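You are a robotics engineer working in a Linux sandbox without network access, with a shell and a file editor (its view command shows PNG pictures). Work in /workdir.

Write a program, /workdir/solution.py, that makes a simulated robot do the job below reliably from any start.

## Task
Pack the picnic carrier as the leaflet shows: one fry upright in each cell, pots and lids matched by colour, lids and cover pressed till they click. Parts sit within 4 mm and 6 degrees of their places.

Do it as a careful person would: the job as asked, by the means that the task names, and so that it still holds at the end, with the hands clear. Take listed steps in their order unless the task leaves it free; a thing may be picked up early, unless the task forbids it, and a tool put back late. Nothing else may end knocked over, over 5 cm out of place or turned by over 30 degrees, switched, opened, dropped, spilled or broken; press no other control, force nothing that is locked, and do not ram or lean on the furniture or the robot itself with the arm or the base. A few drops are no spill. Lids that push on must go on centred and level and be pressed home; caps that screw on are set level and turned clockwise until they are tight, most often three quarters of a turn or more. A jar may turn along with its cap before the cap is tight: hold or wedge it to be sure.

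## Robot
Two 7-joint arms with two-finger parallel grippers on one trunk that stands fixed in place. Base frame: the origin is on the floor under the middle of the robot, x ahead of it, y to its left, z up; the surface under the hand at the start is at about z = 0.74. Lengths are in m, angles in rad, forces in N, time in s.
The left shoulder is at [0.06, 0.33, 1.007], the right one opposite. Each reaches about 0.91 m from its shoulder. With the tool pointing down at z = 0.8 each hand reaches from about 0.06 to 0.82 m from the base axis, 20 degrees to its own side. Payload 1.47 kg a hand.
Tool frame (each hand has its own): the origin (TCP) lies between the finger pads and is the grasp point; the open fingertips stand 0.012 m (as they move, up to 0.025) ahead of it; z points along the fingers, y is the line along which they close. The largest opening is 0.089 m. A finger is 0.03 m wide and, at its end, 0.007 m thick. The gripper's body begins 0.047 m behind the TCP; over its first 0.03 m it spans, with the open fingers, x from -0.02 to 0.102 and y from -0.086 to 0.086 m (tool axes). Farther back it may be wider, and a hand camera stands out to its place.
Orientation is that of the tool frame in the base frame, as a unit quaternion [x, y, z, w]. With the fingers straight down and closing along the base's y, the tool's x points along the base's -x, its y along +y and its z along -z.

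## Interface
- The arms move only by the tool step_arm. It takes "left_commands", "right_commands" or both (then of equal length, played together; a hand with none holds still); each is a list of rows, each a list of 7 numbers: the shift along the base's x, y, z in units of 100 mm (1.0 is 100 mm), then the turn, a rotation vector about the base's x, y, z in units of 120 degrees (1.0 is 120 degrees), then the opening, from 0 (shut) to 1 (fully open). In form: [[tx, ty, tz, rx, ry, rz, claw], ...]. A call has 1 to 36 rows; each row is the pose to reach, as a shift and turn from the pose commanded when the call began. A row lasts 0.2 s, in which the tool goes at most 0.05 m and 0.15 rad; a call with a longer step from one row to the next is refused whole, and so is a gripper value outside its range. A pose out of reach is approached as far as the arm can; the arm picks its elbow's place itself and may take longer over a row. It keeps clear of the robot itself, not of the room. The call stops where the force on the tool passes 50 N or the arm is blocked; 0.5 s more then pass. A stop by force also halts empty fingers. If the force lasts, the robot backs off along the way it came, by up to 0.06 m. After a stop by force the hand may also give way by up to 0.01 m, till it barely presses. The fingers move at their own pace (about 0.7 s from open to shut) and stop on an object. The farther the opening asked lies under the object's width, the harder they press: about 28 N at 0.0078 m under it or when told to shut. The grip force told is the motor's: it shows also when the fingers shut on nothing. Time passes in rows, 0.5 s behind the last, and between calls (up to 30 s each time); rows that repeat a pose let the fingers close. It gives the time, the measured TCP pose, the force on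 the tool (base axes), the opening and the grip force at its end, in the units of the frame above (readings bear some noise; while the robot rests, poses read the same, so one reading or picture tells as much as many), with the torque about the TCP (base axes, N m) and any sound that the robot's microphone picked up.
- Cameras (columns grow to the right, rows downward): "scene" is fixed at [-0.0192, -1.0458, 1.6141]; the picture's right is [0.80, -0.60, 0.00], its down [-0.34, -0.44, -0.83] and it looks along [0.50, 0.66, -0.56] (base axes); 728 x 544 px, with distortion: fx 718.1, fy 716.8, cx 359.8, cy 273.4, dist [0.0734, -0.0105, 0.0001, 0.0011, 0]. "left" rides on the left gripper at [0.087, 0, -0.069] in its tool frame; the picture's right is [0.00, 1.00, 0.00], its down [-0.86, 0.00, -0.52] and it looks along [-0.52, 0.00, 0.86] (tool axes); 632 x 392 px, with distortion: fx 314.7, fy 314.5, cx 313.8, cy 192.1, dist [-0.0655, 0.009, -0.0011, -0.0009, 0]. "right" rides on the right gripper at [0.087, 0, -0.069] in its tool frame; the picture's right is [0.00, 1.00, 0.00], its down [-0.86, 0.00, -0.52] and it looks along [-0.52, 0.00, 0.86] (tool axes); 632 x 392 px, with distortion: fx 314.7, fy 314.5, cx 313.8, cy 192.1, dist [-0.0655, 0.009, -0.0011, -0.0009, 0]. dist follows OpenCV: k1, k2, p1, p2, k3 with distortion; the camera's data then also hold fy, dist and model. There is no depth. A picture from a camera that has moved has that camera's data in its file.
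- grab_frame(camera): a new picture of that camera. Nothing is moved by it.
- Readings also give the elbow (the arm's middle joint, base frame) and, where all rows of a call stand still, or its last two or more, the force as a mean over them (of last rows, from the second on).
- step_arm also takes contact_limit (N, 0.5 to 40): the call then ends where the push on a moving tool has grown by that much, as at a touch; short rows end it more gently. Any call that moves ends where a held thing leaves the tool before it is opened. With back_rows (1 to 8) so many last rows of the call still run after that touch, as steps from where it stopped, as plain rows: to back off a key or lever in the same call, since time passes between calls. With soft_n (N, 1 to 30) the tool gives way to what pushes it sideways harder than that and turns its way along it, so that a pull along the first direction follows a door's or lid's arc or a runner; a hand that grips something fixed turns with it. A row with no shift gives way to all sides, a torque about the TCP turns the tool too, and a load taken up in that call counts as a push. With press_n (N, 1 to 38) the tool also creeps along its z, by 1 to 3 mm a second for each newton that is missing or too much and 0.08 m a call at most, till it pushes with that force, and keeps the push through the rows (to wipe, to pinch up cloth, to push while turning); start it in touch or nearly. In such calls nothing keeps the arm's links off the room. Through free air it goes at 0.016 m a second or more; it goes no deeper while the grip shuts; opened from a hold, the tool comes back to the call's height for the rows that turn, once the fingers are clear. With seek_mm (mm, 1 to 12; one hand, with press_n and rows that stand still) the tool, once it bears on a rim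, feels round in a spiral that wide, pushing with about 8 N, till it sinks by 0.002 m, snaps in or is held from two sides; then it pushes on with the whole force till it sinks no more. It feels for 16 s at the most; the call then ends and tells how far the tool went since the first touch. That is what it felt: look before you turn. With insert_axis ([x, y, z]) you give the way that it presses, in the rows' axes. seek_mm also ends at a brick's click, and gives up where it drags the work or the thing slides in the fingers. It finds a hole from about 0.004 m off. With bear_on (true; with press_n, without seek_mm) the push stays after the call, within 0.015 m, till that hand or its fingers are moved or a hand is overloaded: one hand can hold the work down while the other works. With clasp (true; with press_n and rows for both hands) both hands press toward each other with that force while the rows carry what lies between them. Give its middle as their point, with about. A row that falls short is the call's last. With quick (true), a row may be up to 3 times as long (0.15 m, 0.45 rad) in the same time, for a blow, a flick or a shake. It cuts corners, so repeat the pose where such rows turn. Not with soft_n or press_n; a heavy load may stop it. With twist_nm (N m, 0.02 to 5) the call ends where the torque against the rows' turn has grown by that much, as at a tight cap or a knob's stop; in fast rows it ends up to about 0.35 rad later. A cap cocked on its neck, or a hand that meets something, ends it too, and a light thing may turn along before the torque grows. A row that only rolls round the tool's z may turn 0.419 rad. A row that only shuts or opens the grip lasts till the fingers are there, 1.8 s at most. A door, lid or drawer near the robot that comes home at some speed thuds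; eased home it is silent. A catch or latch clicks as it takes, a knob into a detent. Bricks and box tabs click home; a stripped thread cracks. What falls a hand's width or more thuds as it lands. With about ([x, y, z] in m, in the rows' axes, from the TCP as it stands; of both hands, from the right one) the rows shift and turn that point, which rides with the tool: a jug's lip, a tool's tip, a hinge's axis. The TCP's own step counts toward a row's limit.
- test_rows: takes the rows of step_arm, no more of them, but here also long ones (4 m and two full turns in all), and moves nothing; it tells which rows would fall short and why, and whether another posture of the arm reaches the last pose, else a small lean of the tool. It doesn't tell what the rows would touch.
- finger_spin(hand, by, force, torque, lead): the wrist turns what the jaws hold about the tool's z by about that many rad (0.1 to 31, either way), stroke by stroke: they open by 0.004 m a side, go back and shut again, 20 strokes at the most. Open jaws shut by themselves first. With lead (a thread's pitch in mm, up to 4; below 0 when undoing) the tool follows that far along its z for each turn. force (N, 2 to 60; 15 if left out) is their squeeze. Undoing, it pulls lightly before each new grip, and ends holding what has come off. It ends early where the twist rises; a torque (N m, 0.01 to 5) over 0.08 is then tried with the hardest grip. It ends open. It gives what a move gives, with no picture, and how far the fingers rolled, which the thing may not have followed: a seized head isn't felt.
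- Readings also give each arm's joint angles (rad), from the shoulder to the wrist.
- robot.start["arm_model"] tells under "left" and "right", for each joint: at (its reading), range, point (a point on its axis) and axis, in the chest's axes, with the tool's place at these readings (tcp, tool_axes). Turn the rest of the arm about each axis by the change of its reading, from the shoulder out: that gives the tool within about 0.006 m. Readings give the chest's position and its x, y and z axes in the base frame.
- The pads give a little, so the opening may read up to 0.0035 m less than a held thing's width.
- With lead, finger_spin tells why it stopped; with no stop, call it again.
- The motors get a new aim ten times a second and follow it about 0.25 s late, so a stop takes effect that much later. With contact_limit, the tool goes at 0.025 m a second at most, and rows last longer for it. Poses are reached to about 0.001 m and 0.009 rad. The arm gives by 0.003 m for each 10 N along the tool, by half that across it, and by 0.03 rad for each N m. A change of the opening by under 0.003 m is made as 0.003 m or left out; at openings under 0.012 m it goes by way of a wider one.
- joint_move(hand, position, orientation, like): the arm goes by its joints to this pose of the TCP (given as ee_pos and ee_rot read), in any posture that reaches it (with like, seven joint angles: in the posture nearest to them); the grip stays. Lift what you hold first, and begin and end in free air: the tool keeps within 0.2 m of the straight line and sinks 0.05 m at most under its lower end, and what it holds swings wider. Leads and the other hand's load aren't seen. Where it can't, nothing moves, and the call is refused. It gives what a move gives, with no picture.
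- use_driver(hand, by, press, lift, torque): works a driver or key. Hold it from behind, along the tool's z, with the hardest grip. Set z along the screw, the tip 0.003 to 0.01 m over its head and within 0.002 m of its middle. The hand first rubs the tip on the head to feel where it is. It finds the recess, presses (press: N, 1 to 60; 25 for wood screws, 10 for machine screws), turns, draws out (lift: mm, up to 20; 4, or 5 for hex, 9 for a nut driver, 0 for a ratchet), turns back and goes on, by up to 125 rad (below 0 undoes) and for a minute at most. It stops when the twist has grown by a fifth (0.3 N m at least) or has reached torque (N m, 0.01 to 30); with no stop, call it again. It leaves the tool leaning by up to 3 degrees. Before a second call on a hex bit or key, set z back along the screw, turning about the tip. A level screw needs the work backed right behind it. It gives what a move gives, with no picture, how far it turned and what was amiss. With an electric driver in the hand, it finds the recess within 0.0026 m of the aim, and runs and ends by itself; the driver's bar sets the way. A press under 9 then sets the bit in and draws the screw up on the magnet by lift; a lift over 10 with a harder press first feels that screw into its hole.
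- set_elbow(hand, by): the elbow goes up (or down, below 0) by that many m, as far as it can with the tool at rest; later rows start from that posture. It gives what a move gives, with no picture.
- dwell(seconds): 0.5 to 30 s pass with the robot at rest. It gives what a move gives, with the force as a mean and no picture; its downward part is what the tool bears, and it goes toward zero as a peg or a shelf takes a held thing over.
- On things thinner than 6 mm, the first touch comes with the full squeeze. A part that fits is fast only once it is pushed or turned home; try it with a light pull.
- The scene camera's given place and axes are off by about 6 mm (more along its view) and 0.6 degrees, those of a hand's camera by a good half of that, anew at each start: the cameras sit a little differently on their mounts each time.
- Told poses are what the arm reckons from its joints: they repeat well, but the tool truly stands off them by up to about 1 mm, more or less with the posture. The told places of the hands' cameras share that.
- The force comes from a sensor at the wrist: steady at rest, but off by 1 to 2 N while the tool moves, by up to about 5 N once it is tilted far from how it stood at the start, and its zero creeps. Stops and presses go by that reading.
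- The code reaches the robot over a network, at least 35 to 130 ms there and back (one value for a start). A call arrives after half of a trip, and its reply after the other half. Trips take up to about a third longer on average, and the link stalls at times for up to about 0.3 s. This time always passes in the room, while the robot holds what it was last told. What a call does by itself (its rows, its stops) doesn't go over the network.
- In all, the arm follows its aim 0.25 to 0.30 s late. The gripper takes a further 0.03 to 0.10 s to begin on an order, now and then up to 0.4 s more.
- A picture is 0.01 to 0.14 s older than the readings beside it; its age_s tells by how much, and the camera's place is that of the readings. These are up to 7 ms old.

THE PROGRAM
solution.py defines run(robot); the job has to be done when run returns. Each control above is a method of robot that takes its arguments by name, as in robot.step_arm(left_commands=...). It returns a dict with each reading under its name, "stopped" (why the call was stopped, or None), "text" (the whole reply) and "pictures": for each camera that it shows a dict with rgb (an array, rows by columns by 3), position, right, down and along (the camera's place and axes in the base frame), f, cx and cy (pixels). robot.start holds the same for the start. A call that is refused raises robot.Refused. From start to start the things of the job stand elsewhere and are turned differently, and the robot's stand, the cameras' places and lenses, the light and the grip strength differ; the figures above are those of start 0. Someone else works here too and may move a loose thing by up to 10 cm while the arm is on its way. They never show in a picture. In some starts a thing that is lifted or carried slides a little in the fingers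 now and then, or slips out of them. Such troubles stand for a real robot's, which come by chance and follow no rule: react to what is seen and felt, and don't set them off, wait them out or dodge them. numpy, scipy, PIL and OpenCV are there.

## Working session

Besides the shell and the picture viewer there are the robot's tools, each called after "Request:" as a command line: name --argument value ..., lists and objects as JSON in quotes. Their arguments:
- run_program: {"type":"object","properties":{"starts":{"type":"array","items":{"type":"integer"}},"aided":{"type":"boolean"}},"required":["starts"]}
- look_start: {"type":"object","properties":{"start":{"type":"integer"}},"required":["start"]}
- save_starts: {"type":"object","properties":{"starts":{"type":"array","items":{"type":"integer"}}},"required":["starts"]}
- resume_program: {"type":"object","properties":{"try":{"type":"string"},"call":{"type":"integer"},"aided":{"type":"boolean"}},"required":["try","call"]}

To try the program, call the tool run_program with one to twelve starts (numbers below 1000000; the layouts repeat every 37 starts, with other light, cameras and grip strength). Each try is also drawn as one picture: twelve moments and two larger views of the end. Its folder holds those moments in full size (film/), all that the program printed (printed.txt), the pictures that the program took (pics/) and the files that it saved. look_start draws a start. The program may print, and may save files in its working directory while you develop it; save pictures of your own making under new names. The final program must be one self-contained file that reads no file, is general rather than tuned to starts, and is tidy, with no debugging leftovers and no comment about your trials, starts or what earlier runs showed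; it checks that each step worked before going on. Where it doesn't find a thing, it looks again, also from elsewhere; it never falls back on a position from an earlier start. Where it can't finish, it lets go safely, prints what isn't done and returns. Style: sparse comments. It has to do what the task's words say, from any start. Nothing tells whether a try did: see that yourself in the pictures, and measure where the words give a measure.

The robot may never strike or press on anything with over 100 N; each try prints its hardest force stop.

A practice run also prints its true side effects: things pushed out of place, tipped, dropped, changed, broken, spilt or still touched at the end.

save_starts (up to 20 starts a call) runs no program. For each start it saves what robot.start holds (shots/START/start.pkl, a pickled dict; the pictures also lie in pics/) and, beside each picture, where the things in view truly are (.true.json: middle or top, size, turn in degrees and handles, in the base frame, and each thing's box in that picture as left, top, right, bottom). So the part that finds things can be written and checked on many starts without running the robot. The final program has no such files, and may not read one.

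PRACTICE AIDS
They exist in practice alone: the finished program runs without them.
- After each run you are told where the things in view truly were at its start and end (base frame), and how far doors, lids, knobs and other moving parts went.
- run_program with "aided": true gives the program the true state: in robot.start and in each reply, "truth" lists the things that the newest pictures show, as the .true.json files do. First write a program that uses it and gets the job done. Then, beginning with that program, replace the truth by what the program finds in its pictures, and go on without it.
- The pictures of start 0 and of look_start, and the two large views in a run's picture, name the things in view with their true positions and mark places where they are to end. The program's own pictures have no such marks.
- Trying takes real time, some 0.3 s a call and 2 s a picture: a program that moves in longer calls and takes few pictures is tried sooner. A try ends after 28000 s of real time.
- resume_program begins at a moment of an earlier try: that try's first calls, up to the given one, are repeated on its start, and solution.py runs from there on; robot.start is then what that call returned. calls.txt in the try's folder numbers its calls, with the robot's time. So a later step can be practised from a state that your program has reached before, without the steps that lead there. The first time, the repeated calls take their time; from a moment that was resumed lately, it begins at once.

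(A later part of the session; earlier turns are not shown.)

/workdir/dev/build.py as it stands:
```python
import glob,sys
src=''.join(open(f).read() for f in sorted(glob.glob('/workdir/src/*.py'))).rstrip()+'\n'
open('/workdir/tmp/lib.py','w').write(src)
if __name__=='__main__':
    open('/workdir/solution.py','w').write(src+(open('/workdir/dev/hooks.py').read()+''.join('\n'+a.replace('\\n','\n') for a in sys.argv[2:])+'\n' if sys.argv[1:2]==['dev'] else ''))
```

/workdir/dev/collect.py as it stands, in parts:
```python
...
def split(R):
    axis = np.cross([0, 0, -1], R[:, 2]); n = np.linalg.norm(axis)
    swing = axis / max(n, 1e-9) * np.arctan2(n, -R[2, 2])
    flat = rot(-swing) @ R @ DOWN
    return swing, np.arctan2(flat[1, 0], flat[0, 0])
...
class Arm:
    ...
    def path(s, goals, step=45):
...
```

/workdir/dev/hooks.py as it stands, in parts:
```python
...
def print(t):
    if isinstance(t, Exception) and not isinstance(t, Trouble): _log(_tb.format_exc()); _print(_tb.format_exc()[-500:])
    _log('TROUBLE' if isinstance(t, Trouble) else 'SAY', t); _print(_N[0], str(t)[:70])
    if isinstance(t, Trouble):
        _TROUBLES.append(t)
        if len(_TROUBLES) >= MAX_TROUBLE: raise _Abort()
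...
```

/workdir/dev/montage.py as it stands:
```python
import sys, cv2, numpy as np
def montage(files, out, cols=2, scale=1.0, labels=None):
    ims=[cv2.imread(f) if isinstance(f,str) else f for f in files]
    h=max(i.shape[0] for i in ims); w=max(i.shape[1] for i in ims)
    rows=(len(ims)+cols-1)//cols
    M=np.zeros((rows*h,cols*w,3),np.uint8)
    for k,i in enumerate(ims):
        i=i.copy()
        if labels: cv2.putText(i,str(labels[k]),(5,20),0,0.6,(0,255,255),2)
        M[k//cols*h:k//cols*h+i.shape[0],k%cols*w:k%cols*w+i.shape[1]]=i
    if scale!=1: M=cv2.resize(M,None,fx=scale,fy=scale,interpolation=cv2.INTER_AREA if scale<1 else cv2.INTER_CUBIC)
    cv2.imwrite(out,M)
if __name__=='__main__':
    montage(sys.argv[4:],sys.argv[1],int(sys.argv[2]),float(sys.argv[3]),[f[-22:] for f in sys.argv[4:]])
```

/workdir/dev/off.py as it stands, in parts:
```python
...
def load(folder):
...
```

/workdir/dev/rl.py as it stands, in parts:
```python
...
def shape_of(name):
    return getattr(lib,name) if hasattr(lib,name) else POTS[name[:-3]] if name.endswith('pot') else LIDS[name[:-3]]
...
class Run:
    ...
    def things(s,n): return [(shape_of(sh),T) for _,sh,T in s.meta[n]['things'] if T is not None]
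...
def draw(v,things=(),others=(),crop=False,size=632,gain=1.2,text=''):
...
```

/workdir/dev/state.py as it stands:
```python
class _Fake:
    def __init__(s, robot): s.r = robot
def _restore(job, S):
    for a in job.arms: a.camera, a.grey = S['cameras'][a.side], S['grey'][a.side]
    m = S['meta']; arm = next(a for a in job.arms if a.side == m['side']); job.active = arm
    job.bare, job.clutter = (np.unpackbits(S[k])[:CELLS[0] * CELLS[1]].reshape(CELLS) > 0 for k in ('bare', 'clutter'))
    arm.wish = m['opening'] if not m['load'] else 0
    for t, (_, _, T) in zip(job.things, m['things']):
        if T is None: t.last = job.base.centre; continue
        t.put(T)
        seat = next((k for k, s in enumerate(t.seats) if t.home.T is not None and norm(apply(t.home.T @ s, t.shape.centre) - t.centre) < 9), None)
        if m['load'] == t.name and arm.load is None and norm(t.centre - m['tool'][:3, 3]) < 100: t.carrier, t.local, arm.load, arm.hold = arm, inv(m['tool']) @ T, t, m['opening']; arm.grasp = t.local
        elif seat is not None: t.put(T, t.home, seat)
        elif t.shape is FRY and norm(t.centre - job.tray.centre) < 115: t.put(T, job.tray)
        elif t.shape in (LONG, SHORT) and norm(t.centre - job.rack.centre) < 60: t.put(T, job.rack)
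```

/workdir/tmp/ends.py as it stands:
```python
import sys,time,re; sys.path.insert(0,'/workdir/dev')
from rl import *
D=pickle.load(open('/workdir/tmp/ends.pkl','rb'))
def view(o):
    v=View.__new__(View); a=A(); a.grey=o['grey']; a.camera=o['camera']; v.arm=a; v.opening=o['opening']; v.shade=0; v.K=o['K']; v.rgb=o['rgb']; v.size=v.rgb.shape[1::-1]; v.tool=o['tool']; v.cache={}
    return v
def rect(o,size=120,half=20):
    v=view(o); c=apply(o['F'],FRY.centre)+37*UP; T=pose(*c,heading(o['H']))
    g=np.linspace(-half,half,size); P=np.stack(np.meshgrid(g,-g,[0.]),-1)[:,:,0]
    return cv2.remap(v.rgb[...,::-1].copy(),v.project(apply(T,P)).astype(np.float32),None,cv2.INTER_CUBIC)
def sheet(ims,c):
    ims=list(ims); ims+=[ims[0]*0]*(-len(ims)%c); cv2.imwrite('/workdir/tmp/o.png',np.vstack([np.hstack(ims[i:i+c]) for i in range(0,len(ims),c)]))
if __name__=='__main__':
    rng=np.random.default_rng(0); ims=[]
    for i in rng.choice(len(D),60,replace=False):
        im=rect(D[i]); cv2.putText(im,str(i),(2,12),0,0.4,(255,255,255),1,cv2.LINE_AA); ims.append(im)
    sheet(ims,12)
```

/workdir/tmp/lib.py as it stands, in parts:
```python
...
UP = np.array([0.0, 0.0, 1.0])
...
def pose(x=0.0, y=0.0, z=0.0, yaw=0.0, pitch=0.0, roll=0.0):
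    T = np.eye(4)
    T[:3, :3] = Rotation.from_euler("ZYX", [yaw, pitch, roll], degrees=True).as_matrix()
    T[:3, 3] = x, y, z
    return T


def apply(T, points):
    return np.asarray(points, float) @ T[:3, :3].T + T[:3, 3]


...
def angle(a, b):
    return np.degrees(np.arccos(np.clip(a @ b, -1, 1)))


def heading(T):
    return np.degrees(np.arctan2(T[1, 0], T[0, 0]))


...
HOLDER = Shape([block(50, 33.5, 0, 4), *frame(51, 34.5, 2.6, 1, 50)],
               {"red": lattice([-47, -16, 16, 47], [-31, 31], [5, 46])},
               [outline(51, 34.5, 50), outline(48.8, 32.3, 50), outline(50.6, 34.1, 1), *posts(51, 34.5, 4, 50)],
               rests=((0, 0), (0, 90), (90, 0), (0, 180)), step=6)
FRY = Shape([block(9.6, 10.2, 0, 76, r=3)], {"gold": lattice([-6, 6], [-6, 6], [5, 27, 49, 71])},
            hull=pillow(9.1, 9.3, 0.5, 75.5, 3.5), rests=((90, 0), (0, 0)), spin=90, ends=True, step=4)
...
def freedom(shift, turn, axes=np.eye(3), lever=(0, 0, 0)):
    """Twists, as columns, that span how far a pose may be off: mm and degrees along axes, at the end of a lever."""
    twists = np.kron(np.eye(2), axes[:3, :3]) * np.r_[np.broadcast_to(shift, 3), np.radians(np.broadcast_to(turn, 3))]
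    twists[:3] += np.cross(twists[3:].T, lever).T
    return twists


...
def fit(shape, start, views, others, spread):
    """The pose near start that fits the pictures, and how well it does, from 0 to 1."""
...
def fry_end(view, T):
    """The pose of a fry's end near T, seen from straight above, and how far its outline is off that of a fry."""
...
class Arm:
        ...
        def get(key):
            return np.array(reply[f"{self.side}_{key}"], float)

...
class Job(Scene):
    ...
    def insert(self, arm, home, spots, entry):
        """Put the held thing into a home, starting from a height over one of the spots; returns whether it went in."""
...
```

View /workdir/runs/036_start245/film.png

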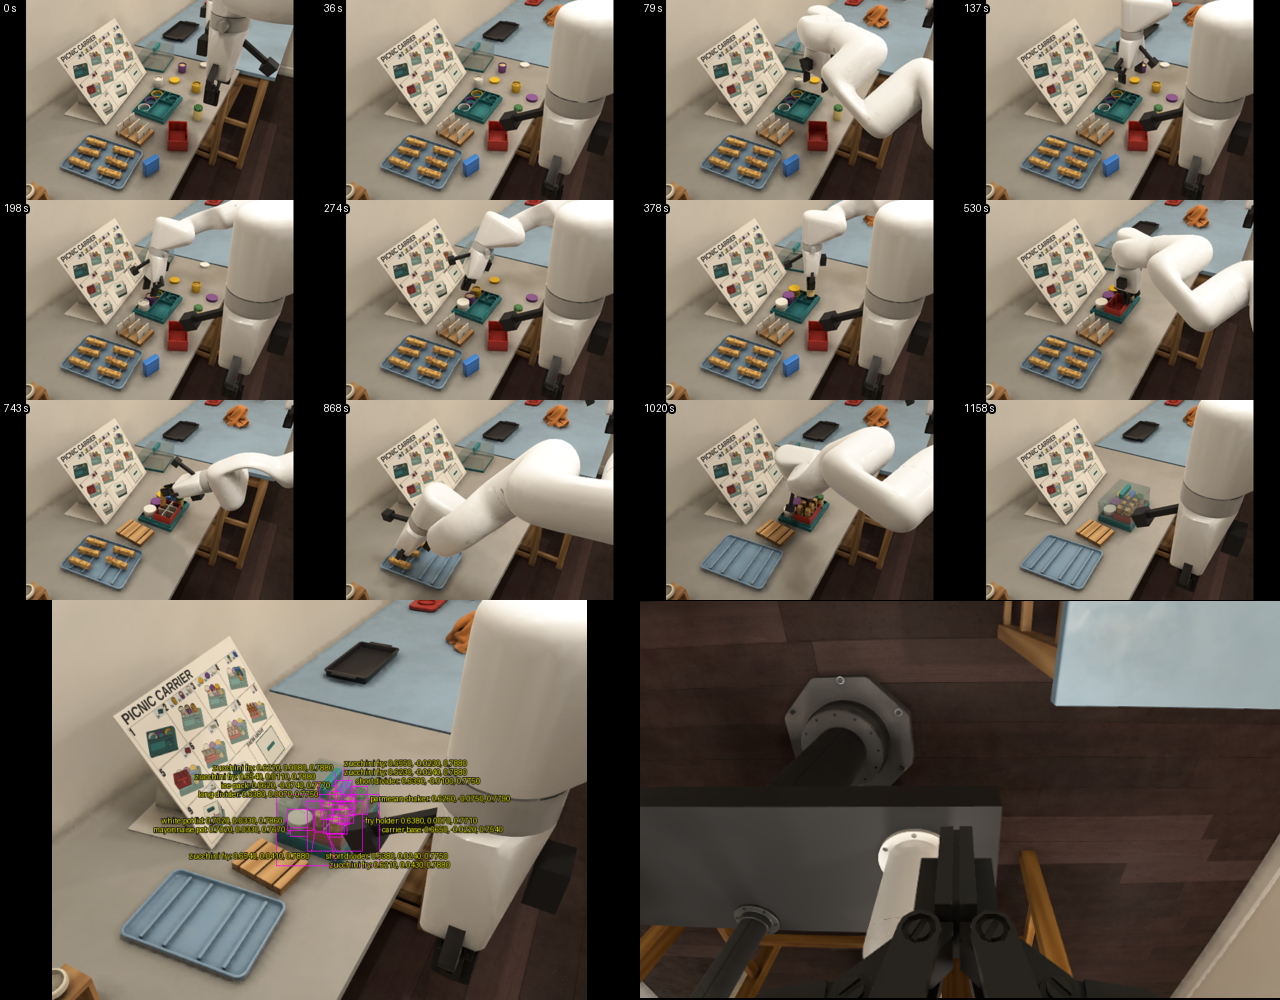

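```bash
cd /workdir && cat > tmp/c10.py <<'E'
import sys; sys.path.insert(0,'/workdir/tmp')
from ends import *
print(D[0].keys())
rows=[]
for o in D:
    tr=o['truth']
    if tr is None or 3<tr['tilt']<177: continue
    v=view(o); c=apply(o['F'],FRY.centre)+37*UP
    T,m=fry_end(v,pose(*c))
    if m>0.9: continue
    d=np.array(tr['centre'])*1000-T[:3,3]
    rows.append([*(T[:2,:2].T@d[:2]),*(pose(yaw=heading(v.tool))[:2,:2].T@d[:2]),*d[:2],tr['tilt'],(heading(T)-tr['yaw'])%360,m])
rows=np.array(rows); print(len(rows)); np.set_printoptions(precision=2)
for name,sel in (('up',rows[:,6]<3),('flip',rows[:,6]>177)):
    r=rows[sel]; print(name,len(r),'own',r[:,:2].mean(0),r[:,:2].std(0),'tool',r[:,2:4].mean(0),r[:,2:4].std(0),'world',r[:,4:6].mean(0),r[:,4:6].std(0),'tilt',np.unique(r[:,6],return_counts=True),np.unique((r[:,7]/90).round()%4,return_counts=True))
print([o['truth'] for o in D if o['truth']][0])
E
python tmp/c10.py; cat dev/fr.py | head -30
```

```text
dict_keys(['run', 'n', 'rgb', 'K', 'C', 'tool', 'camera', 'grey', 'opening', 'F', 'H', 'truth', 'things'])
159
up 147 own [-0.4  -0.24] [0.75 0.6 ] tool [-0.27  0.28] [0.66 0.74] world [-0.08  0.35] [0.61 0.8 ] tilt (array([0.]), array([147])) (array([3.]), array([147]))
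flip 12 own [ 0.2  -0.37] [0.72 0.42] tool [ 0.18 -0.04] [0.42 0.81] world [ 0.12 -0.05] [0.55 0.75] tilt (array([180.]), array([12])) (array([1.]), array([12]))
{'name': 'zucchini fry', 'centre': [0.654, -0.006, 0.788], 'size': [0.021, 0.019, 0.076], 'yaw': -5.0, 'tilt': 0, 'foot_top_z': [0.75, 0.826]}
import sys,glob,re,pickle,numpy as np
np.set_printoptions(suppress=True,precision=1,linewidth=200)
rows=[]
for r in sorted(glob.glob('/workdir/runs/'+sys.argv[1]+'*')):
    D=pickle.load(open(r+'/dev.pkl','rb')); M={m['n']:m for m in D['meta']}
    for l in open(r+'/log.txt'):
        n=re.match(r'\[(\d+)',l); n=int(n[1]) if n else 0
        if ' placing ' in l and 'NONE' not in l: pl=l.split('placing')[1].split(); nn=n
        if 'took w' in l: w=l.split()[4]
        if 'descend short' in l: sh=l.split()[4]
        if 'insert True' in l: sh0=sh
        m=re.match(r'\[(\d+) .*inspect fry ([\d.]+) local .*TRUE off \[(.*?)\] yaw (\S+) tilt (\S+)',l)
        if m:
            d=np.array(m[3].split(),float); T=M[nn]['tool']; y=T[:3,1].copy(); y[2]=0; y/=np.linalg.norm(y); x=T[:3,0]-y*(T[:3,0]@y); x[2]=0; x/=np.linalg.norm(x)
            g=[f for f in D['fits'] if f['who']=='grip' and f['n']==nn]; e=g[0]['err'] if g and g[0]['err'] is not None else np.zeros(3)*np.nan
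            print(r.split('start')[-1],n,'w',w,'lean',pl[2],'drop',pl[10],'short',sh0,'x %.1f y %.1f'%(d@x,d@y),'yaw',m[4],'| held true-est x %.1f y %.1f z %.1f'%(-e@x,-e@y,-e[2]))
```

```bash
cd /workdir && cat > tmp/t036.txt <<'E'
245 665 -22 -90 638 7 -90 654 11 -89 654 41 0 623 -24 180 621 43 0 622 8 0 655 -23 -1
243 605 20 94 635 -9 95 652 -6 5 649 26 4 615 22 4 654 -39 91
254 658 -22 3 630 -51 -177 597 -69 92 628 -33 3 630 -66 92 660 -32 2 663 -65 93 593 -35 3
252 627 -24 152 667 -13 151 658 -29 -28 630 -11 151 646 18 151 704 -15 152 689 -44 151 675 3 151
253 567 -118 38 561 -158 38 580 -124 127 552 -145 127 526 -164 128 572 -171 129 600 -150 128 545 -191 127
256 610 86 -16 574 67 164 575 82 -109 567 51 -17 537 61 -105 601 42 165 609 73 -16 544 91 -15
257 640 25 36 634 -15 36 643 -28 -144 624 0 -142 597 -19 -53 616 -48 125 672 -9 126 651 18 126
240 596 -33 161 634 -16 -19 671 -10 -20 636 -1 -19 627 -29 161 658 -42 -19 596 -19 161 605 11 -21
225 507 -104 92 535 -133 -88 552 -134 -88 553 -165 -178 517 -101 2 551 -100 2 519 -135 3 519 -165 -178
234 585 -46 166 620 -27 166 624 -11 -13 617 -42 -103 594 -2 76 657 -20 -14 583 -35 -13 649 -51 -16
250 544 -139 4 515 -168 -176 517 -185 -87 514 -151 4 550 -182 -85 481 -154 4 483 -188 95 547 -151 4
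226 573 -39 80 594 -74 80 569 -104 80 616 -44 -11 610 -78 -10 583 -39 -10 577 -73 -9 605 -111 -10
E
cat > tmp/c11.py <<'E'
import sys,re; sys.path.insert(0,'/workdir/dev')
from rl import *
E=[]
for l in open(sys.argv[2]):
    v=[float(x) for x in l.split()]; b,h,*F=np.array(v[1:]).reshape(-1,3); F=np.array(F)
    f='/workdir/runs/%s_start%d'%(sys.argv[1],v[0]); D=pickle.load(open(f+'/dev.pkl','rb'))
    n=next(int(re.match(r'\[(\d+)',x)[1]) for x in open(f+'/log.txt') if 'PACK cover' in x)
    m=next(m for m in D['meta'] if m['n']>n); th=m['things']; B=th[0][2]; H=next(T for a,_,T in th if a=='holder'); fr=np.array([apply(T,FRY.centre)[:2] for a,_,T in th if a=='fry'])
    mv=b[:2]-B[:2,3]; e=np.array([min((x[:2]-mv-g for g in fr),key=norm) for x in F]); eh=h[:2]-mv-H[:2,3]; E.append(e-e.mean(0))
    print(int(v[0]),'base moved',mv,'holder',eh,'fries mean',e.mean(0),'rest',*(e-e.mean(0)),'holder local',(inv(B)@H)[:2,3]-(-30,-27.5))
print(np.vstack(E).std(0).round(2).tolist())
E
python tmp/c11.py 036 tmp/t036.txt
```

```text
245 base moved [-0.6  0.3] holder [-0.2 -2.3] fries mean [-0.3  0.4] rest [0.2 0.1] [-0.3 -0.2] [ 0.4 -0.4] [-0.1  0.6] [-0.3 -0.5] [0.  0.4] holder local [-1.4  0.9]
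243 base moved [1.3 2.3] holder [ 0.3 -0.6] fries mean [-0.2 -0.4] rest [0.4 0.3] [-0.2 -0.3] [-0.4  0.5] [ 0.2 -0.4] holder local [-0.5  0.1]
254 base moved [1.5 0.6] holder [ 1.6 -0.3] fries mean [-0.9  0.2] rest [-0.4 -0.3] [ 0.3 -0. ] [-0. -0.] [0.3 0.6] [0.  0.2] [-0.2 -0.4] holder local [-0.8  0.1]
252 base moved [-0.2  0.5] holder [ 0.4 -0.1] fries mean [0.2 0.2] rest [-0.   0.5] [-0.1 -0.1] [ 0.3 -0.6] [-0.   0.2] [ 0.4 -0.2] [-0.6  0.3] holder local [ 0.5 -1.2]
253 base moved [0.8 0.9] holder [-0.  -0.2] fries mean [ 0.5 -0.4] rest [ 0.  -0.2] [0.2 0. ] [-0.1 -0.4] [0.3 0.1] [0.2 0.2] [-0.6  0.3] holder local [ 0.9 -0.3]
256 base moved [ 0.9 -0.5] holder [ 1.4 -0.1] fries mean [-0.5  0.5] rest [-0.   0.1] [-0.3 -0.8] [-0.7 -0.2] [ 0.6 -0.7] [0.5 0.6] [-0.1  1. ] holder local [-1.  -0.8]
257 base moved [-0.2  0.2] holder [ 0.8 -0.1] fries mean [0.3 0.2] rest [-0.3  0.3] [-0.2  0.6] [-0.5 -0.6] [ 0.4 -0. ] [ 0.4 -0.1] [ 0.2 -0.2] holder local [ 1.2 -0.9]
240 base moved [2.1 1.5] holder [ 2.1 -0.1] fries mean [0.2 0.9] rest [-0.1 -0.1] [-0.5  0.6] [ 0.2 -0.6] [-0.3 -0.1] [0.2 0.1] [0.5 0.2] holder local [ 1.4 -0.1]
225 base moved [0.8 0.8] holder [-0.  -0.9] fries mean [ 0.3 -0.2] rest [ 0.3 -0.1] [ 0.8 -0. ] [-0.3  0.9] [-0.2  0.1] [-0.3  0. ] [-0.4 -0.9] holder local [1.  0.4]
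234 base moved [0.5 0.6] holder [0.5 0.2] fries mean [0.8 0.3] rest [-0.2  0.2] [0.1 0.4] [-0.5  0.1] [ 0.1 -0.3] [-0.3 -0.2] [ 0.8 -0.2] holder local [1.  0.9]
250 base moved [0.8 0.5] holder [-0.   0.1] fries mean [ 0. -0.] rest [ 0.2 -0. ] [0.3 0. ] [0.5 0.2] [-0.3  0. ] [-0.6 -0.2] [-0.  -0.1] holder local [-1.   0.5]
226 base moved [1.  1.8] holder [ 0.4 -0. ] fries mean [-0.1  0.4] rest [-0.4 -0.4] [0.  0.5] [0.2 0.2] [ 0.2 -0.1] [-0.2  0. ] [ 0.1 -0.1] holder local [-0.8  1. ]
[0.34, 0.38]
```

```bash
cd /workdir && for s in 245 240; do grep -E "refit HOLDER|PACK |DRAWN" runs/036_start$s/log.txt | sed -n '/PACK holder/,$p' | awk '/PACK/{printf "\n%s %s: ",$4,$5; next} /DRAWN/{printf "DRAWN "; next} {printf "%s ", $6; s=$0; sub(/.* d /,"",s); sub(/ r .*/,"",s); gsub(/ +/," ",s); printf "%s ", s}' | cut -c1-330; echo; done
```

```text
holder (552.1: 0.93 [ 0.1 -0.6 -0. ] 0.93 [ 0. -0. -0.] 0.91 [ 0.2 -0. -0. ] 0.91 [ 0. 0. -0.] 0.91 [1.3 0.2 0. ] 0.88 [-1.9 0.3 0. ] DRAWN 
long divider: 0.94 [-0. 0.2 0. ] 0.93 [ 0.4 -0.1 0. ] 
short divider: 0.93 [ 0. -0. 0.] 0.93 [0.3 0. 0. ] 
short divider: 0.92 [ 0.2 -0. 0. ] 0.68 [0.1 0.3 0. ] 
fry (639.0: 0.69 [ 0.3 0.3 -0. ] 0.82 [0.2 0.3 0. ] 
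fry (641.3: 0.89 [0.1 0. 0. ] 0.75 [ 0.1 -0. 0. ] 0.84 [0. 0.1 0. ] 
fry (646.2: 0.81 [0.1 0. 0. ] 0.79 [-0. 0. 0.] 
fry (745.2: 0.70 [ 0. -0. 0.] 0.75 [-0. 0.2 0. ] 
fry (749.7: 0.71 [0.1 0. 0. ] 0.76 [-0. 0. 0.] 0.75 [-0. 0. 0.] 0.66 [ 0. -0. 0.] 
fry (622.3: 0.77 [ 0. -0. 0.] 
fry (753.5: 0.82 [ 0.1 -0. 0. ] 0.84 [ 0. -0. -0.] 0.77 [-0. 0. 0.] 0.71 [-0. 0.1 0. ] 0.67 [-0.2 -0. 0. ] 0.66 [-0.2 0. 0. ] 
fry (655.9: 0.79 [0. 0. 0.] 
fry (623.4: 0.78 [-0. -0. 0.] 
fry (621.8: 0.75 [-0.1 0. 0. ] 
fry (654.9: 0.77 [ 0. -0. 0.] 
fry (655.9: 0.79 [0. 0. 0.] 
fry (654.7: 0.76 [ 0. -0. 0.] 
fry (623.5: 0.81 [-0. 0.1 0. ] 
cover (899.1: 


holder (533.1: 0.90 [ 0.3 -0. 0. ] 0.85 [0.2 0.4 0. ] 0.90 [-0.9 0.4 0. ] DRAWN 
long divider: 0.93 [-0. -0. 0.] 0.92 [ 0.1 -0.1 0. ] 
short divider: 0.89 [-0. 0.1 0. ] 0.87 [-0.3 -0. 0. ] 
short divider: 0.91 [-0.1 0. -0. ] 0.71 [-0.3 0. 0. ] 
fry (655.0: 0.72 [0.1 0.2 0. ] 0.77 [-0.1 -0.1 0. ] 
fry (655.2: 0.66 [-0.1 -0. 0. ] 0.69 [-0.2 -0. 0. ] 0.77 [-0. -0.2 0. ] 
fry (580.4: 0.64 [ 0. -0. 0.] 0.84 [ 0.2 -0.1 -0. ] 0.80 [-0.1 0. 0. ] 
fry (763.0: 0.64 [-0.1 0.1 0. ] 0.65 [-0.2 -0. 0. ] 0.76 [-0. 0. 0.] 
fry (688.0: 0.62 [-0.1 0.1 0. ] 0.64 [0.1 0.1 0. ] 0.76 [-0. -0. 0.] 
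fry (763.9: 0.00 [-0. -0.2 0. ] 0.00 [-0.1 -0.2 0. ] 0.69 [ 0. -0. 0.] 
fry (669.1: 0.79 [ 0. -0. 0.] 
fry (656.2: 0.77 [-0. -0. 0.] 
fry (634.3: 0.80 [ 0. -0. 0.] 
fry (602.4: 0.75 [0.1 0. 0. ] 
fry (593.5: 0.75 [-0.1 0.1 0. ] 
fry (624.5: 0.81 [-0.1 -0. 0. ] 
cover (762.2: 
```

```bash
cd /workdir && cat > tmp/c12.py <<'E'
import sys; sys.path.insert(0,'/workdir/dev')
from rl import *
R=Run('036_start245'); ims=[]
for n in (571,583):
    v=R.view(n); th=R.things(n); ims.append(draw(v,[t for t in th if t[0] is HOLDER],th,crop=True,size=520,gain=1.5))
n=max(R.meta); v=R.view(n); th=R.things(n); ims.append(draw(v,[t for t in th if t[0] is HOLDER],th,crop=True,size=520,gain=1.5))
cv2.imwrite('/workdir/tmp/o.png',np.hstack(ims))
E
python tmp/c12.py; sed -n '/PACK cover/,$p' runs/036_start245/log.txt | cut -c1-150 | tail -32
```

```text
[598 1520s]    placing 1.1 lean 30 bear -27 slack 158 seat 0 drop 2 0.0s
[599 1527s]     step r 22 [692.5 -88.  947.6] F [-0.3, 0.1, -2.1] w 0.08 q [ 0.6  0.4 -0.2  1.7 -0.2  0.5  0.5] 
[600 1529s]     step r 7 [649.7 -22.5 941.3] F [-0.3, 0.0, -1.9] w 0.08 q [ 0.8  0.4 -0.3  1.8 -0.3  0.5  0.8] 
[602 1532s]     grip COVER q 0.77 d [ 0.3  0.1 -0.1] r [-0.1 -0.2 -0. ] 
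[602 1532s]     refit BASE q 0.69 d [-0.1  0.5  0. ] r [-0.  -0.   0.2] 
[602 1533s]    placing 1.0 lean 30 bear -27 slack 159 seat 0 drop 2 0.1s
[603 1538s]     step r 17 [649.2 -22.2 878.9] F [-0.4, 0.0, -1.9] w 0.08 q [ 0.8  0.5 -0.3  1.8 -0.4  0.4  0.8] 
[603 1538s]    descend short 0.1 5.5s
[605 1541s]     grip COVER q 0.54 d [ 0.5 -0.   0.3] r [0.1 0.2 0. ] 
[605 1541s]     grip COVER q 0.72 d [-1.8  0.1  3. ] r [-0.1 -0.6 -0. ] 
[605 1542s]     refit BASE q 0.70 d [ 0.1 -0.3 -0. ] r [-0.  0.  0.] 
[605 1542s]    placing 1.0 lean 30 bear -27 slack 158 seat 0 drop 2 0.1s
[606 1546s]     step r 10 [649.6 -22.  865.7] F [0.3, 0.0, -1.3] w 0.08 q [ 0.8  0.5 -0.3  1.8 -0.4  0.4  0.9] stopped in row 8 (right hand): the forc
[606 1546s]    descend short 6.6 4.5s
[607 1548s]     step r 2 [649.6 -22.  865.7] F [-0.2, 0.0, -0.1] w 0.0888 q [ 0.8  0.5 -0.3  1.8 -0.4  0.4  0.9]  heard: snap
[608 1549s]     step r 5 [631.4 -22.1 896.2] F [-0.3, 0.0, 0.0] w 0.0888 q [ 0.8  0.4 -0.3  1.9 -0.4  0.4  0.9] 
[608 1549s]   insert True 29.2s
[609 1551s]     step r 9 [665.4 -21.9 897.3] F [0.0, -0.2, -0.2] w 0.0888 q [ 0.5  0.8 -0.   1.   0.   1.3  0.4] 
[610 1552s]     step r 2 [665.4 -21.9 897.4] F [-0.1, -0.2, 0.0] w 0.0 q [ 0.5  0.8 -0.   1.   0.   1.3  0.4] 
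[611 1558s]     step r 23 [666.9 -22.4 888.2] F [-1.0, -0.6, 2.7] w 0.0 q [ 0.5  0.8 -0.   1.   0.   1.3  0.4] stopped in row 17 (right hand): the for
[611 1558s]    descend short 30.2 5.8s
[612 1560s]     step r 3 [664.6 -22.2 897.7] F [-0.1, -0.1, -0.2] w 0.0 q [ 0.5  0.8 -0.   1.   0.   1.3  0.5] 
[612 1560s]   press 24 proud 3.2 clicks [0, 1] 11.1s
[613 1563s]     step r 7 [659.5 -23.7 999.8] F [-0.2, -0.4, -0.1] w 0.0 q [ 0.5  0.9 -0.   0.6  0.   1.6  0.5] 
[615 1565s]     refit BASE q 0.65 d [-0.4  0.5 -0. ] r [-0.  -0.  -0.1] 
[615 1565s]     refit COVER q 0.71 d [-0.2  0.   0. ] r [ 0.  -0.  -0.1] 
[615 1565s]   inspect cover 1.00 local (-0.0 -0.2 16.0 yaw 179.9 tilt 0.0)  4.9s
[615 1565s] PACKED cover True 71.5s
[616 1569s]     step r 22 [ 393.4 -328.3 1048.1] F [-0.2, -0.2, -0.5] w 0.0 q [ 0.3 -0.5 -0.2  2.3 -0.1  1.4  0.1] 
[617 1571s]     step r 8 [ 330.  -399.5 1060.8] F [0.0, -0.1, -0.2] w 0.0 q [ 0.2 -0.7 -0.3  2.4 -0.2  1.5 -0. ] 
[617 1571s] SAY the carrier is packed
[617 1571s] END
```

View /workdir/tmp/o.png

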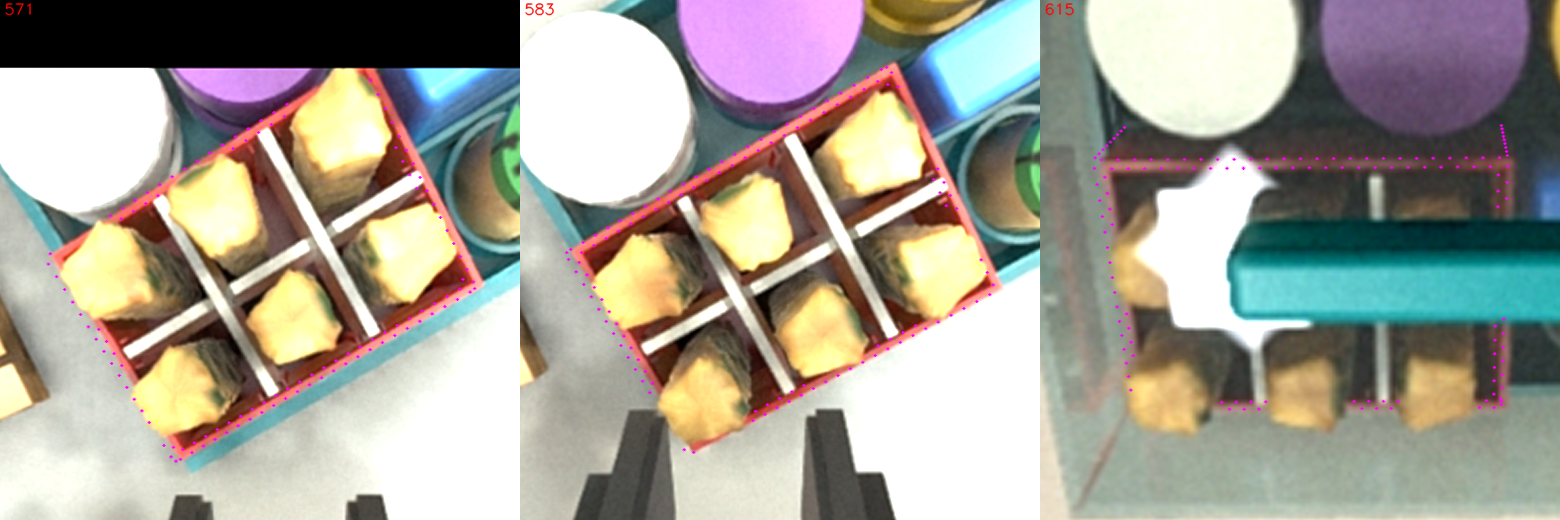

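```bash
cd /workdir && cat > tmp/c13.py <<'E'
import sys,re; sys.path.insert(0,'/workdir/dev')
from rl import *
for s in sys.argv[2:]:
    R=Run('036_start'+s); out=[]
    for f in R.fits:
        if f['who']=='refit' and f['shape']=='HOLDER' and f['spread'][0,0]==1.2:
            oth=[(shape_of(a),T) for a,T in f['others']]
            U,q=fit(HOLDER,f['T'],[R.view(n) for n in f['views']],oth,freedom((float(sys.argv[1]),)*2+(0,),(0,0,1.2)))
            d=(inv(f['U'])@U)[:2,3]; out.append('%d>%d'%(f['q']*100,q*100)+('(%.1f,%.1f)'%tuple(d) if norm(d)>0.5 else ''))
    print(s,*out,flush=True)
E
(python tmp/c13.py 2.8 245 240 254 256 252 257 > tmp/a1.txt & python tmp/c13.py 2.8 243 253 225 234 250 226 > tmp/a2.txt; wait); cat tmp/a1.txt tmp/a2.txt
```

```text
245 93>93 92>92 92>92 92>92 91>91 67>80(-2.1,-0.0) 68>86(-2.0,-0.0) 82>94(-1.9,-0.0) 89>88 75>88(-2.0,-0.0) 83>94(-1.8,-0.0) 80>88(-1.6,-0.0) 79>79 70>89(-2.1,0.0) 75>91(-2.1,-0.0) 71>87(-2.1,-0.0) 75>91(-2.0,0.0) 75>91(-2.1,0.0) 65>76(-2.1,0.0) 76>91(-2.1,0.0) 81>90(-2.1,-0.0) 84>84 77>76(-2.1,-0.0) 71>91(-2.1,-0.0) 67>89(-2.1,0.0) 65>91(-2.1,0.1) 79>91(-2.1,-0.0) 77>91(-2.1,0.0) 74>91(-2.1,0.0) 77>81(-2.1,-0.0) 79>91(-2.1,-0.0) 76>76 81>81
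240 92>92 92>92 89>89 87>87 91>91 70>91(2.1,0.0) 72>87(2.2,0.0) 76>93(2.2,-0.0) 65>81(2.1,-0.0) 69>87(2.0,-0.2) 76>92(2.2,-0.0) 64>83(2.1,-0.3) 84>84 80>92(2.2,0.0) 63>86(2.2,-0.3) 65>87(2.1,-0.0) 76>90(2.1,0.0) 61>84(1.9,0.0) 64>82(1.9,0.0) 75>88(2.1,0.0) 0>81(2.0,-0.1) 0>0(2.1,0.0) 69>88(2.2,0.0) 78>90(2.2,0.0) 76>89(2.2,-0.0) 80>44(2.1,-0.0) 75>72(2.2,-0.0) 74>74(2.1,0.0) 80>69(2.0,-0.0)
254 93>93 92>92 91>91 88>90 90>90 60>74(2.1,-0.0) 83>84 78>93(2.1,-0.0) 59>80(2.1,-0.1) 74>90(2.0,0.0) 75>93(2.1,-0.0) 74>89(2.2,0.0) 79>93(2.1,-0.0) 71>88(2.1,0.0) 76>92(2.2,-0.0) 79>79 79>79 83>84 37>88(2.1,-0.1) 73>91(2.2,-0.0) 76>90(2.2,0.0) 79>93(2.2,-0.0) 78>90(2.2,0.0) 72>82(2.1,-0.0) 77>77(2.2,0.0) 66>59(2.2,-0.0) 74>88(2.2,-0.0)
256 90>90 87>87 90>90 90>90 91>91 91>91 86>86 93>93 89>89 78>93(-2.0,-0.0) 82>91(-2.2,0.0) 78>92(-2.0,0.0) 73>89(-2.2,-0.0) 69>89(-2.2,-0.0) 76>76 66>88(-2.1,-0.0) 66>88(-2.1,0.0) 77>87(-2.1,-0.0) 69>91(-2.2,0.0) 70>90(-2.1,0.1) 77>83(-2.2,-0.0) 77>81(-2.2,0.0) 76>90(-2.1,0.0) 77>89(-2.1,-0.0) 76>84(-2.2,0.0) 82>82 82>82 63>55(-2.1,-0.0) 53>68(-2.1,-0.0) 79>53(-2.1,-0.0) 79>56(-2.1,-0.0) 62>64(-2.0,-0.0) 57>51(-2.0,-0.0) 79>58(-2.1,-0.0) 74>88(-2.1,-0.0) 74>74 62>87(-2.2,-0.0) 74>74
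252 91>91 89>89 87>86 87>87 93>93 94>94 76>76 92>91 88>88 91>91 90>90 90>90 93>93 84>84 88>88 90>90 87>88 85>85 90>89 81>81 80>81 77>77 63>79 46>46 69>69 58>58 75>80 91>91
257 93>92 92>92 94>94 94>93 95>95 95>95 84>84 90>90 93>93 92>92 94>94 92>92 93>93 93>93 91>91 93>93 90>90 92>92 93>93 92>92 93>95 89>89 0>0 94>94 81>81 0>0 91>91 91>91 92>92 93>93 93>93 90>90 77>77
243 91>91 82>83 90>90 91>91 91>91 92>92 87>87 94>95 89>89 89>90 94>94 93>93 92>92 92>92 89>89 92>92 92>92 92>92 88>88 81>81 85>85 92>92 89>89 92>92 92>92 90>90 88>88 91>91 91>91 89>89
253 91>91 93>93 91>91 89>89 91>91 91>91 89>89 94>94 90>90 93>93 88>88 84>84 93>93 91>91 91>91 92>92 91>91 91>91 89>89 92>92 90>90 88>88 92>92 47>47 88>88 90>91 89>89 88>89 92>92 92>92 91>91 89>89 88>88 92>92 92>92
225 88>87 92>92 93>93 93>92 91>91 92>92 85>85 94>94 91>91 86>86 92>93 88>88 90>90 91>91 93>93 87>87 92>92 89>89 89>89 84>84 89>88 88>88 89>89 87>87 90>89 86>86 92>92
234 92>92 91>91 94>94 94>94 92>92 88>88 90>90 95>95 91>91 92>92 92>92 91>91 91>91 92>93 91>91 90>91 85>0 91>93 82>84 91>90 94>94 86>86 89>89 86>87 91>91 76>76 87>87 85>85 87>87 92>92 87>87 87>87 92>92 92>92 87>87
250 93>93 93>93 93>93 90>90 91>91 91>91 92>92 95>95 92>91 95>95 93>93 94>94 90>90 91>92 93>93 93>92 90>90 92>92 93>93 90>90 33>33 91>91 92>92 84>84 94>94 92>92 93>93 91>91 92>92 88>88 93>93 92>92 92>92 90>90
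226 95>95 94>94 92>92 93>93 93>93 93>93 88>89 95>95 88>88 94>94 77>78 94>94 89>89 90>90 93>93 86>87 89>90 92>92 93>93 90>90 92>92 93>93 89>89 86>86 94>94 83>83 93>93
```

```bash
cd /workdir && cat > tmp/c14.py <<'E'
import sys,re,glob,pickle; sys.path.insert(0,'/workdir/dev')
from rl import *
C=np.array([(x,y) for x in (-33,0,33) for y in (-16.5,16.5)]); rows=[]
for r in sorted(g for p in sys.argv[1].split(',') for g in glob.glob('/workdir/runs/%s*'%p)):
    D=pickle.load(open(r+'/dev.pkl','rb')); M={m['n']:m for m in D['meta']}; fresh=False; re_=False
    for l in open(r+'/log.txt'):
        m=re.match(r'\[(\d+)',l); n=int(m[1]) if m else 0
        if ' placing ' in l and 'NONE' not in l: pl=l.split('placing')[1].split(); nn=n
        if 'took w' in l: w=float(l.split()[4])
        if '  plan ' in l: pk=l.split('pick[')[1].split()[2]
        if 'descend short' in l: sh=float(l.split()[4])
        if 'insert True' in l: sh0=sh; fresh=True
        if 'STRAIGHT' in l: re_=False
        m=re.match(r'\[(\d+) .*inspect fry 1.00 local \((\S+) (\S+) \S+ yaw (\S+)',l)
        if 'inspect' in l and not m: fresh=False
        if m and fresh:
            fresh=False; p=np.array([float(m[2]),float(m[3])]); d=min((p-c for c in C),key=norm); H=next(T for a,_,T in M[nn]['things'] if a=='holder'); d=H[:2,:2]@d
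            T=M[nn]['tool']; y=T[:2,1]/norm(T[:2,1]); x=np.array([-y[1],y[0]]); x=x*np.sign(x@T[:2,0]+1e-9)
            rows.append((int(r[-3:]),n,re_,w,float(pk),float(pl[2]),float(pl[10]),sh0,d@x,d@y,(float(m[4])+45)%90-45)); re_=True
rows=np.array(rows); np.set_printoptions(precision=2)
for name,s in (('first',rows[:,2]==0),('again',rows[:,2]==1)):
    r=rows[s]; print(name,len(r),'mean',r[:,8:].mean(0),'sd',r[:,8:].std(0),'dist pct',np.percentile(norm(r[:,8:10],axis=1),[50,75,90,95,100]))
r=rows[rows[:,2]==0]
for k,nm in ((6,'drop'),(5,'lean')):
    for v in np.unique((r[:,k]/ (1 if k==6 else 20)).round()):
        s=(r[:,k]/(1 if k==6 else 20)).round()==v; print(nm,v*(1 if k==6 else 20),s.sum(),r[s,8:].mean(0),r[s,8:].std(0))
np.set_printoptions(precision=1); print('run n again w picklean lean drop short x y yaw'); print(rows[(norm(rows[:,8:10],axis=1)>2.2)|(abs(rows[:,10])>3.5)|(rows[:,2]==1)])
E
python tmp/c14.py 036
```

```text
first 74 mean [-0.71  0.16 -0.52] sd [1.64 0.84 1.69] dist pct [1.81 2.3  2.92 3.03 5.3 ]
again 12 mean [ 0.05  0.06 -0.79] sd [0.42 0.47 1.41] dist pct [0.49 0.62 0.79 1.08 1.42]
drop 0.0 15 [ 0.32  0.31 -0.89] [0.7  0.68 1.3 ]
drop 2.0 1 [1.   0.51 0.1 ] [0. 0. 0.]
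drop 4.0 15 [ 0.12 -0.13 -0.71] [1.99 1.15 1.08]
drop 8.0 40 [-1.29  0.17 -0.4 ] [1.37 0.76 1.98]
drop 10.0 2 [-2.9   0.75  1.25] [0.7  0.25 0.55]
drop 15.0 1 [-2.9  0.6 -1.5] [0. 0. 0.]
lean -60.0 4 [-1.5   0.7  -1.18] [1.39 1.07 0.61]
lean -40.0 57 [-1.14  0.16 -0.23] [1.29 0.62 1.61]
lean 0.0 2 [ 0.96  0.74 -4.55] [0.96 0.24 0.75]
lean 20.0 2 [ 0.95  0.75 -0.2 ] [0.05 0.25 0.3 ]
lean 60.0 9 [ 1.59 -0.31 -1.26] [1.63 1.53 1.33]
run n again w picklean lean drop short x y yaw
[[225.  499.    0.   20.   60.  -30.   10.    0.1  -2.2   0.5   0.7]
 [226.  486.    0.   20.   45.  -45.    8.   -0.1  -2.3   0.2   0.6]
 [234.  396.    0.   20.2  60.  -30.    8.    0.1  -2.9   0.5  -0.9]
 [234.  418.    1.   18.4  -0.    0.    0.    3.5  -0.4  -0.4  -1.4]
 [234.  445.    0.   20.2  45.  -45.    4.    0.4  -2.    1.2   0.9]
 [234.  519.    0.   20.2  60.  -30.   10.   -0.2  -3.6   1.    1.8]
 [234.  541.    1.   18.4  -0.   -0.    8.    0.1  -0.3   0.1  -1.4]
 [240.  395.    0.   19.9  30.  -60.    8.    0.4  -2.3   0.8  -1.8]
 [240.  423.    0.   19.9  30.  -60.    8.    0.4  -2.4  -0.1  -0.3]
 [240.  447.    0.   17.5  30.  -60.    8.   -0.1   0.9   2.4  -1.7]
 [243.  413.    0.   19.9  60.  -30.    8.    0.4  -3.2   0.9   0.9]
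 [243.  432.    1.   17.8  -0.    1.    0.    3.5  -0.1   0.8  -0.7]
 [245.  501.    0.   20.   60.  -30.    8.   -0.3  -2.8  -0.6  -0.2]
 [245.  523.    1.   18.   -0.   -0.    0.    3.4   0.9   1.1   0.3]
 [245.  546.    0.   20.   60.  -30.    8.    0.6  -2.9   0.3   1.3]
 [245.  568.    1.   18.4  -0.    1.    2.    0.9   0.4   0.1  -0.2]
 [250.  444.    0.   20.1  60.  -30.    8.   -0.6  -2.    1.   -7.9]
 [250.  466.    1.   18.   -0.   -0.    0.    4.    0.5  -0.3  -1.4]
 [250.  496.    0.   20.1  60.  -30.    8.   -0.6  -2.9   0.7   1.6]
 [250.  519.    1.   18.4  -0.    0.    2.    2.1   0.6   0.    0.1]
 [252.  411.    0.   19.9  60.  -30.    8.    0.2  -2.4   0.3   0. ]
 [253.  401.    0.   20.   45.  -45.    8.   -0.5  -2.4  -0.3  -0.5]
 [253.  431.    0.   20.   60.  -30.   15.    0.1  -2.9   0.6  -1.5]
 [253.  453.    1.   18.4  15.   15.    2.    2.2  -0.1  -0.1  -0.1]
 [253.  476.    0.   20.   60.  -30.    8.    0.   -2.9   0.3   1.3]
 [253.  498.    1.   18.4  -0.    0.    0.    2.8  -0.3  -0.3  -0.2]
 [253.  521.    0.   20.   60.  -30.    8.   -0.1  -2.2  -0.4   1.4]
 [254.  490.    0.   20.4  30.  -60.    8.    0.2  -2.2  -0.3  -0.9]
 [256.  398.    0.   20.  -30.   60.    4.    0.3   2.1   1.6  -1.8]
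 [256.  468.    0.   20.   60.  -30.    8.    0.4  -2.4  -0.    1.2]
 [256.  525.    0.   18.4  -0.    0.    0.    3.5  -0.    0.5  -5.3]
 [256.  546.    1.   18.4  -0.    0.    0.    4.2  -0.3  -0.   -4.8]
 [256.  566.    0.   18.4  -0.    0.    8.    0.3   1.9   1.   -3.8]
 [257.  356.    0.   20.  -30.   60.    4.   -0.2   5.3  -0.2  -0.2]
 [257.  374.    1.   18.5  -0.    0.    0.    3.7   0.    0.3  -0.8]
 [257.  393.    0.   20.  -30.   60.    8.    0.3   2.6   1.7  -3.3]
 [257.  411.    1.   20.   -0.    1.    0.    5.   -0.3  -0.6   1.1]]
```

```bash
cd /workdir && cat > tmp/c15.py <<'E'
import sys,re,glob,pickle; sys.path.insert(0,'/workdir/dev')
from rl import *
rows=[]
for r in sorted(g for p in sys.argv[1].split(',') for g in glob.glob('/workdir/runs/%s*'%p)):
    if not os.path.exists(r+'/dev.pkl'): continue
    D=pickle.load(open(r+'/dev.pkl','rb')); M={m['n']:m for m in D['meta']}; last=None; ns=sorted(M)
    for f in D['fits']:
        if f['shape']!='FRY' or f['err'] is None: continue
        if f['who']=='refit' and abs(f['U'][2,2])<0.1: last=f; k=0
        if f['who']=='grip' and last is not None and f['err0'] is not None:
            T=M[f['n']]['tool']; out=T[:3,2]*(1,1,0); out/=norm(out); lean=np.copysign(angle(T[:3,2],-UP),T[2,0])
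            nxt=[M[n] for n in ns if n>f['n'] and not M[n].get('load') and M[n]['truth']][:1]
            tr=apply(f['T'],FRY.centre)-f['err0']; held=min((u for u in M[f['n']]['truth'] if 'centre' in u),key=lambda u:norm(np.array(u['centre'])*1000-tr))
            if not nxt: continue
            th=M[f['n']]['things']; H=next(t for a,_,t in th if a=='holder'); cells=apply(H,[(x,y,42) for x in (-33,0,33) for y in (-16.5,16.5)]); c=min(cells,key=lambda c:norm(c[:2]-tr[:2]))
            fin=min((np.array(u['centre'])*1000 for u in nxt[0]['truth'] if 'centre' in u and 'fry' in u['name'] and 'holder' not in u['name']),key=lambda p:norm(p-c),default=c+99)
            if norm(fin-c)>8: continue
            rows.append((lean,apply(last['U'],FRY.centre)[2],-last['err'][2],-f['err0']@out,-f['err']@out,min(held['tilt'],180-held['tilt']),(fin-c)@out)); last=None
rows=np.array(rows); np.set_printoptions(precision=2); print('lean, est z, true-est z at pick, held true-grasp outward, true-fit outward, tilt, final outward')
for s in (rows[:,0]<-20,rows[:,0]>20): print(s.sum(),rows[s].mean(0),rows[s].std(0)); 
r=rows[rows[:,0]<-20]; print(np.corrcoef(r.T)[-1]); print('slip in hand',(r[:,3]+r[:,2]).mean(),(r[:,3]+r[:,2]).std(),'release',(r[:,6]-r[:,4]).mean(),(r[:,6]-r[:,4]).std())
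E
python tmp/c15.py 017,018,019,020,021,023
```

```text
lean, est z, true-est z at pick, held true-grasp outward, true-fit outward, tilt, final outward
98 [-41.58 761.33  -0.38  -0.03  -0.02   1.24   0.57] [9.   4.59 1.04 1.18 1.17 0.85 1.95]
17 [ 58.22 760.41  -0.7    0.47   0.5    1.18   1.65] [7.   4.78 0.8  0.82 0.78 0.92 1.63]
[ 0.17  0.1   0.03  0.09  0.08 -0.17  1.  ]
slip in hand -0.40561929893266063 0.7273253520228304 release 0.5847716434685779 2.189756454844233/workdir/tmp/c15.py:11: RuntimeWarning: invalid value encountered in divide
  T=M[f['n']]['tool']; out=T[:3,2]*(1,1,0); out/=norm(out); lean=np.copysign(angle(T[:3,2],-UP),T[2,0])
```

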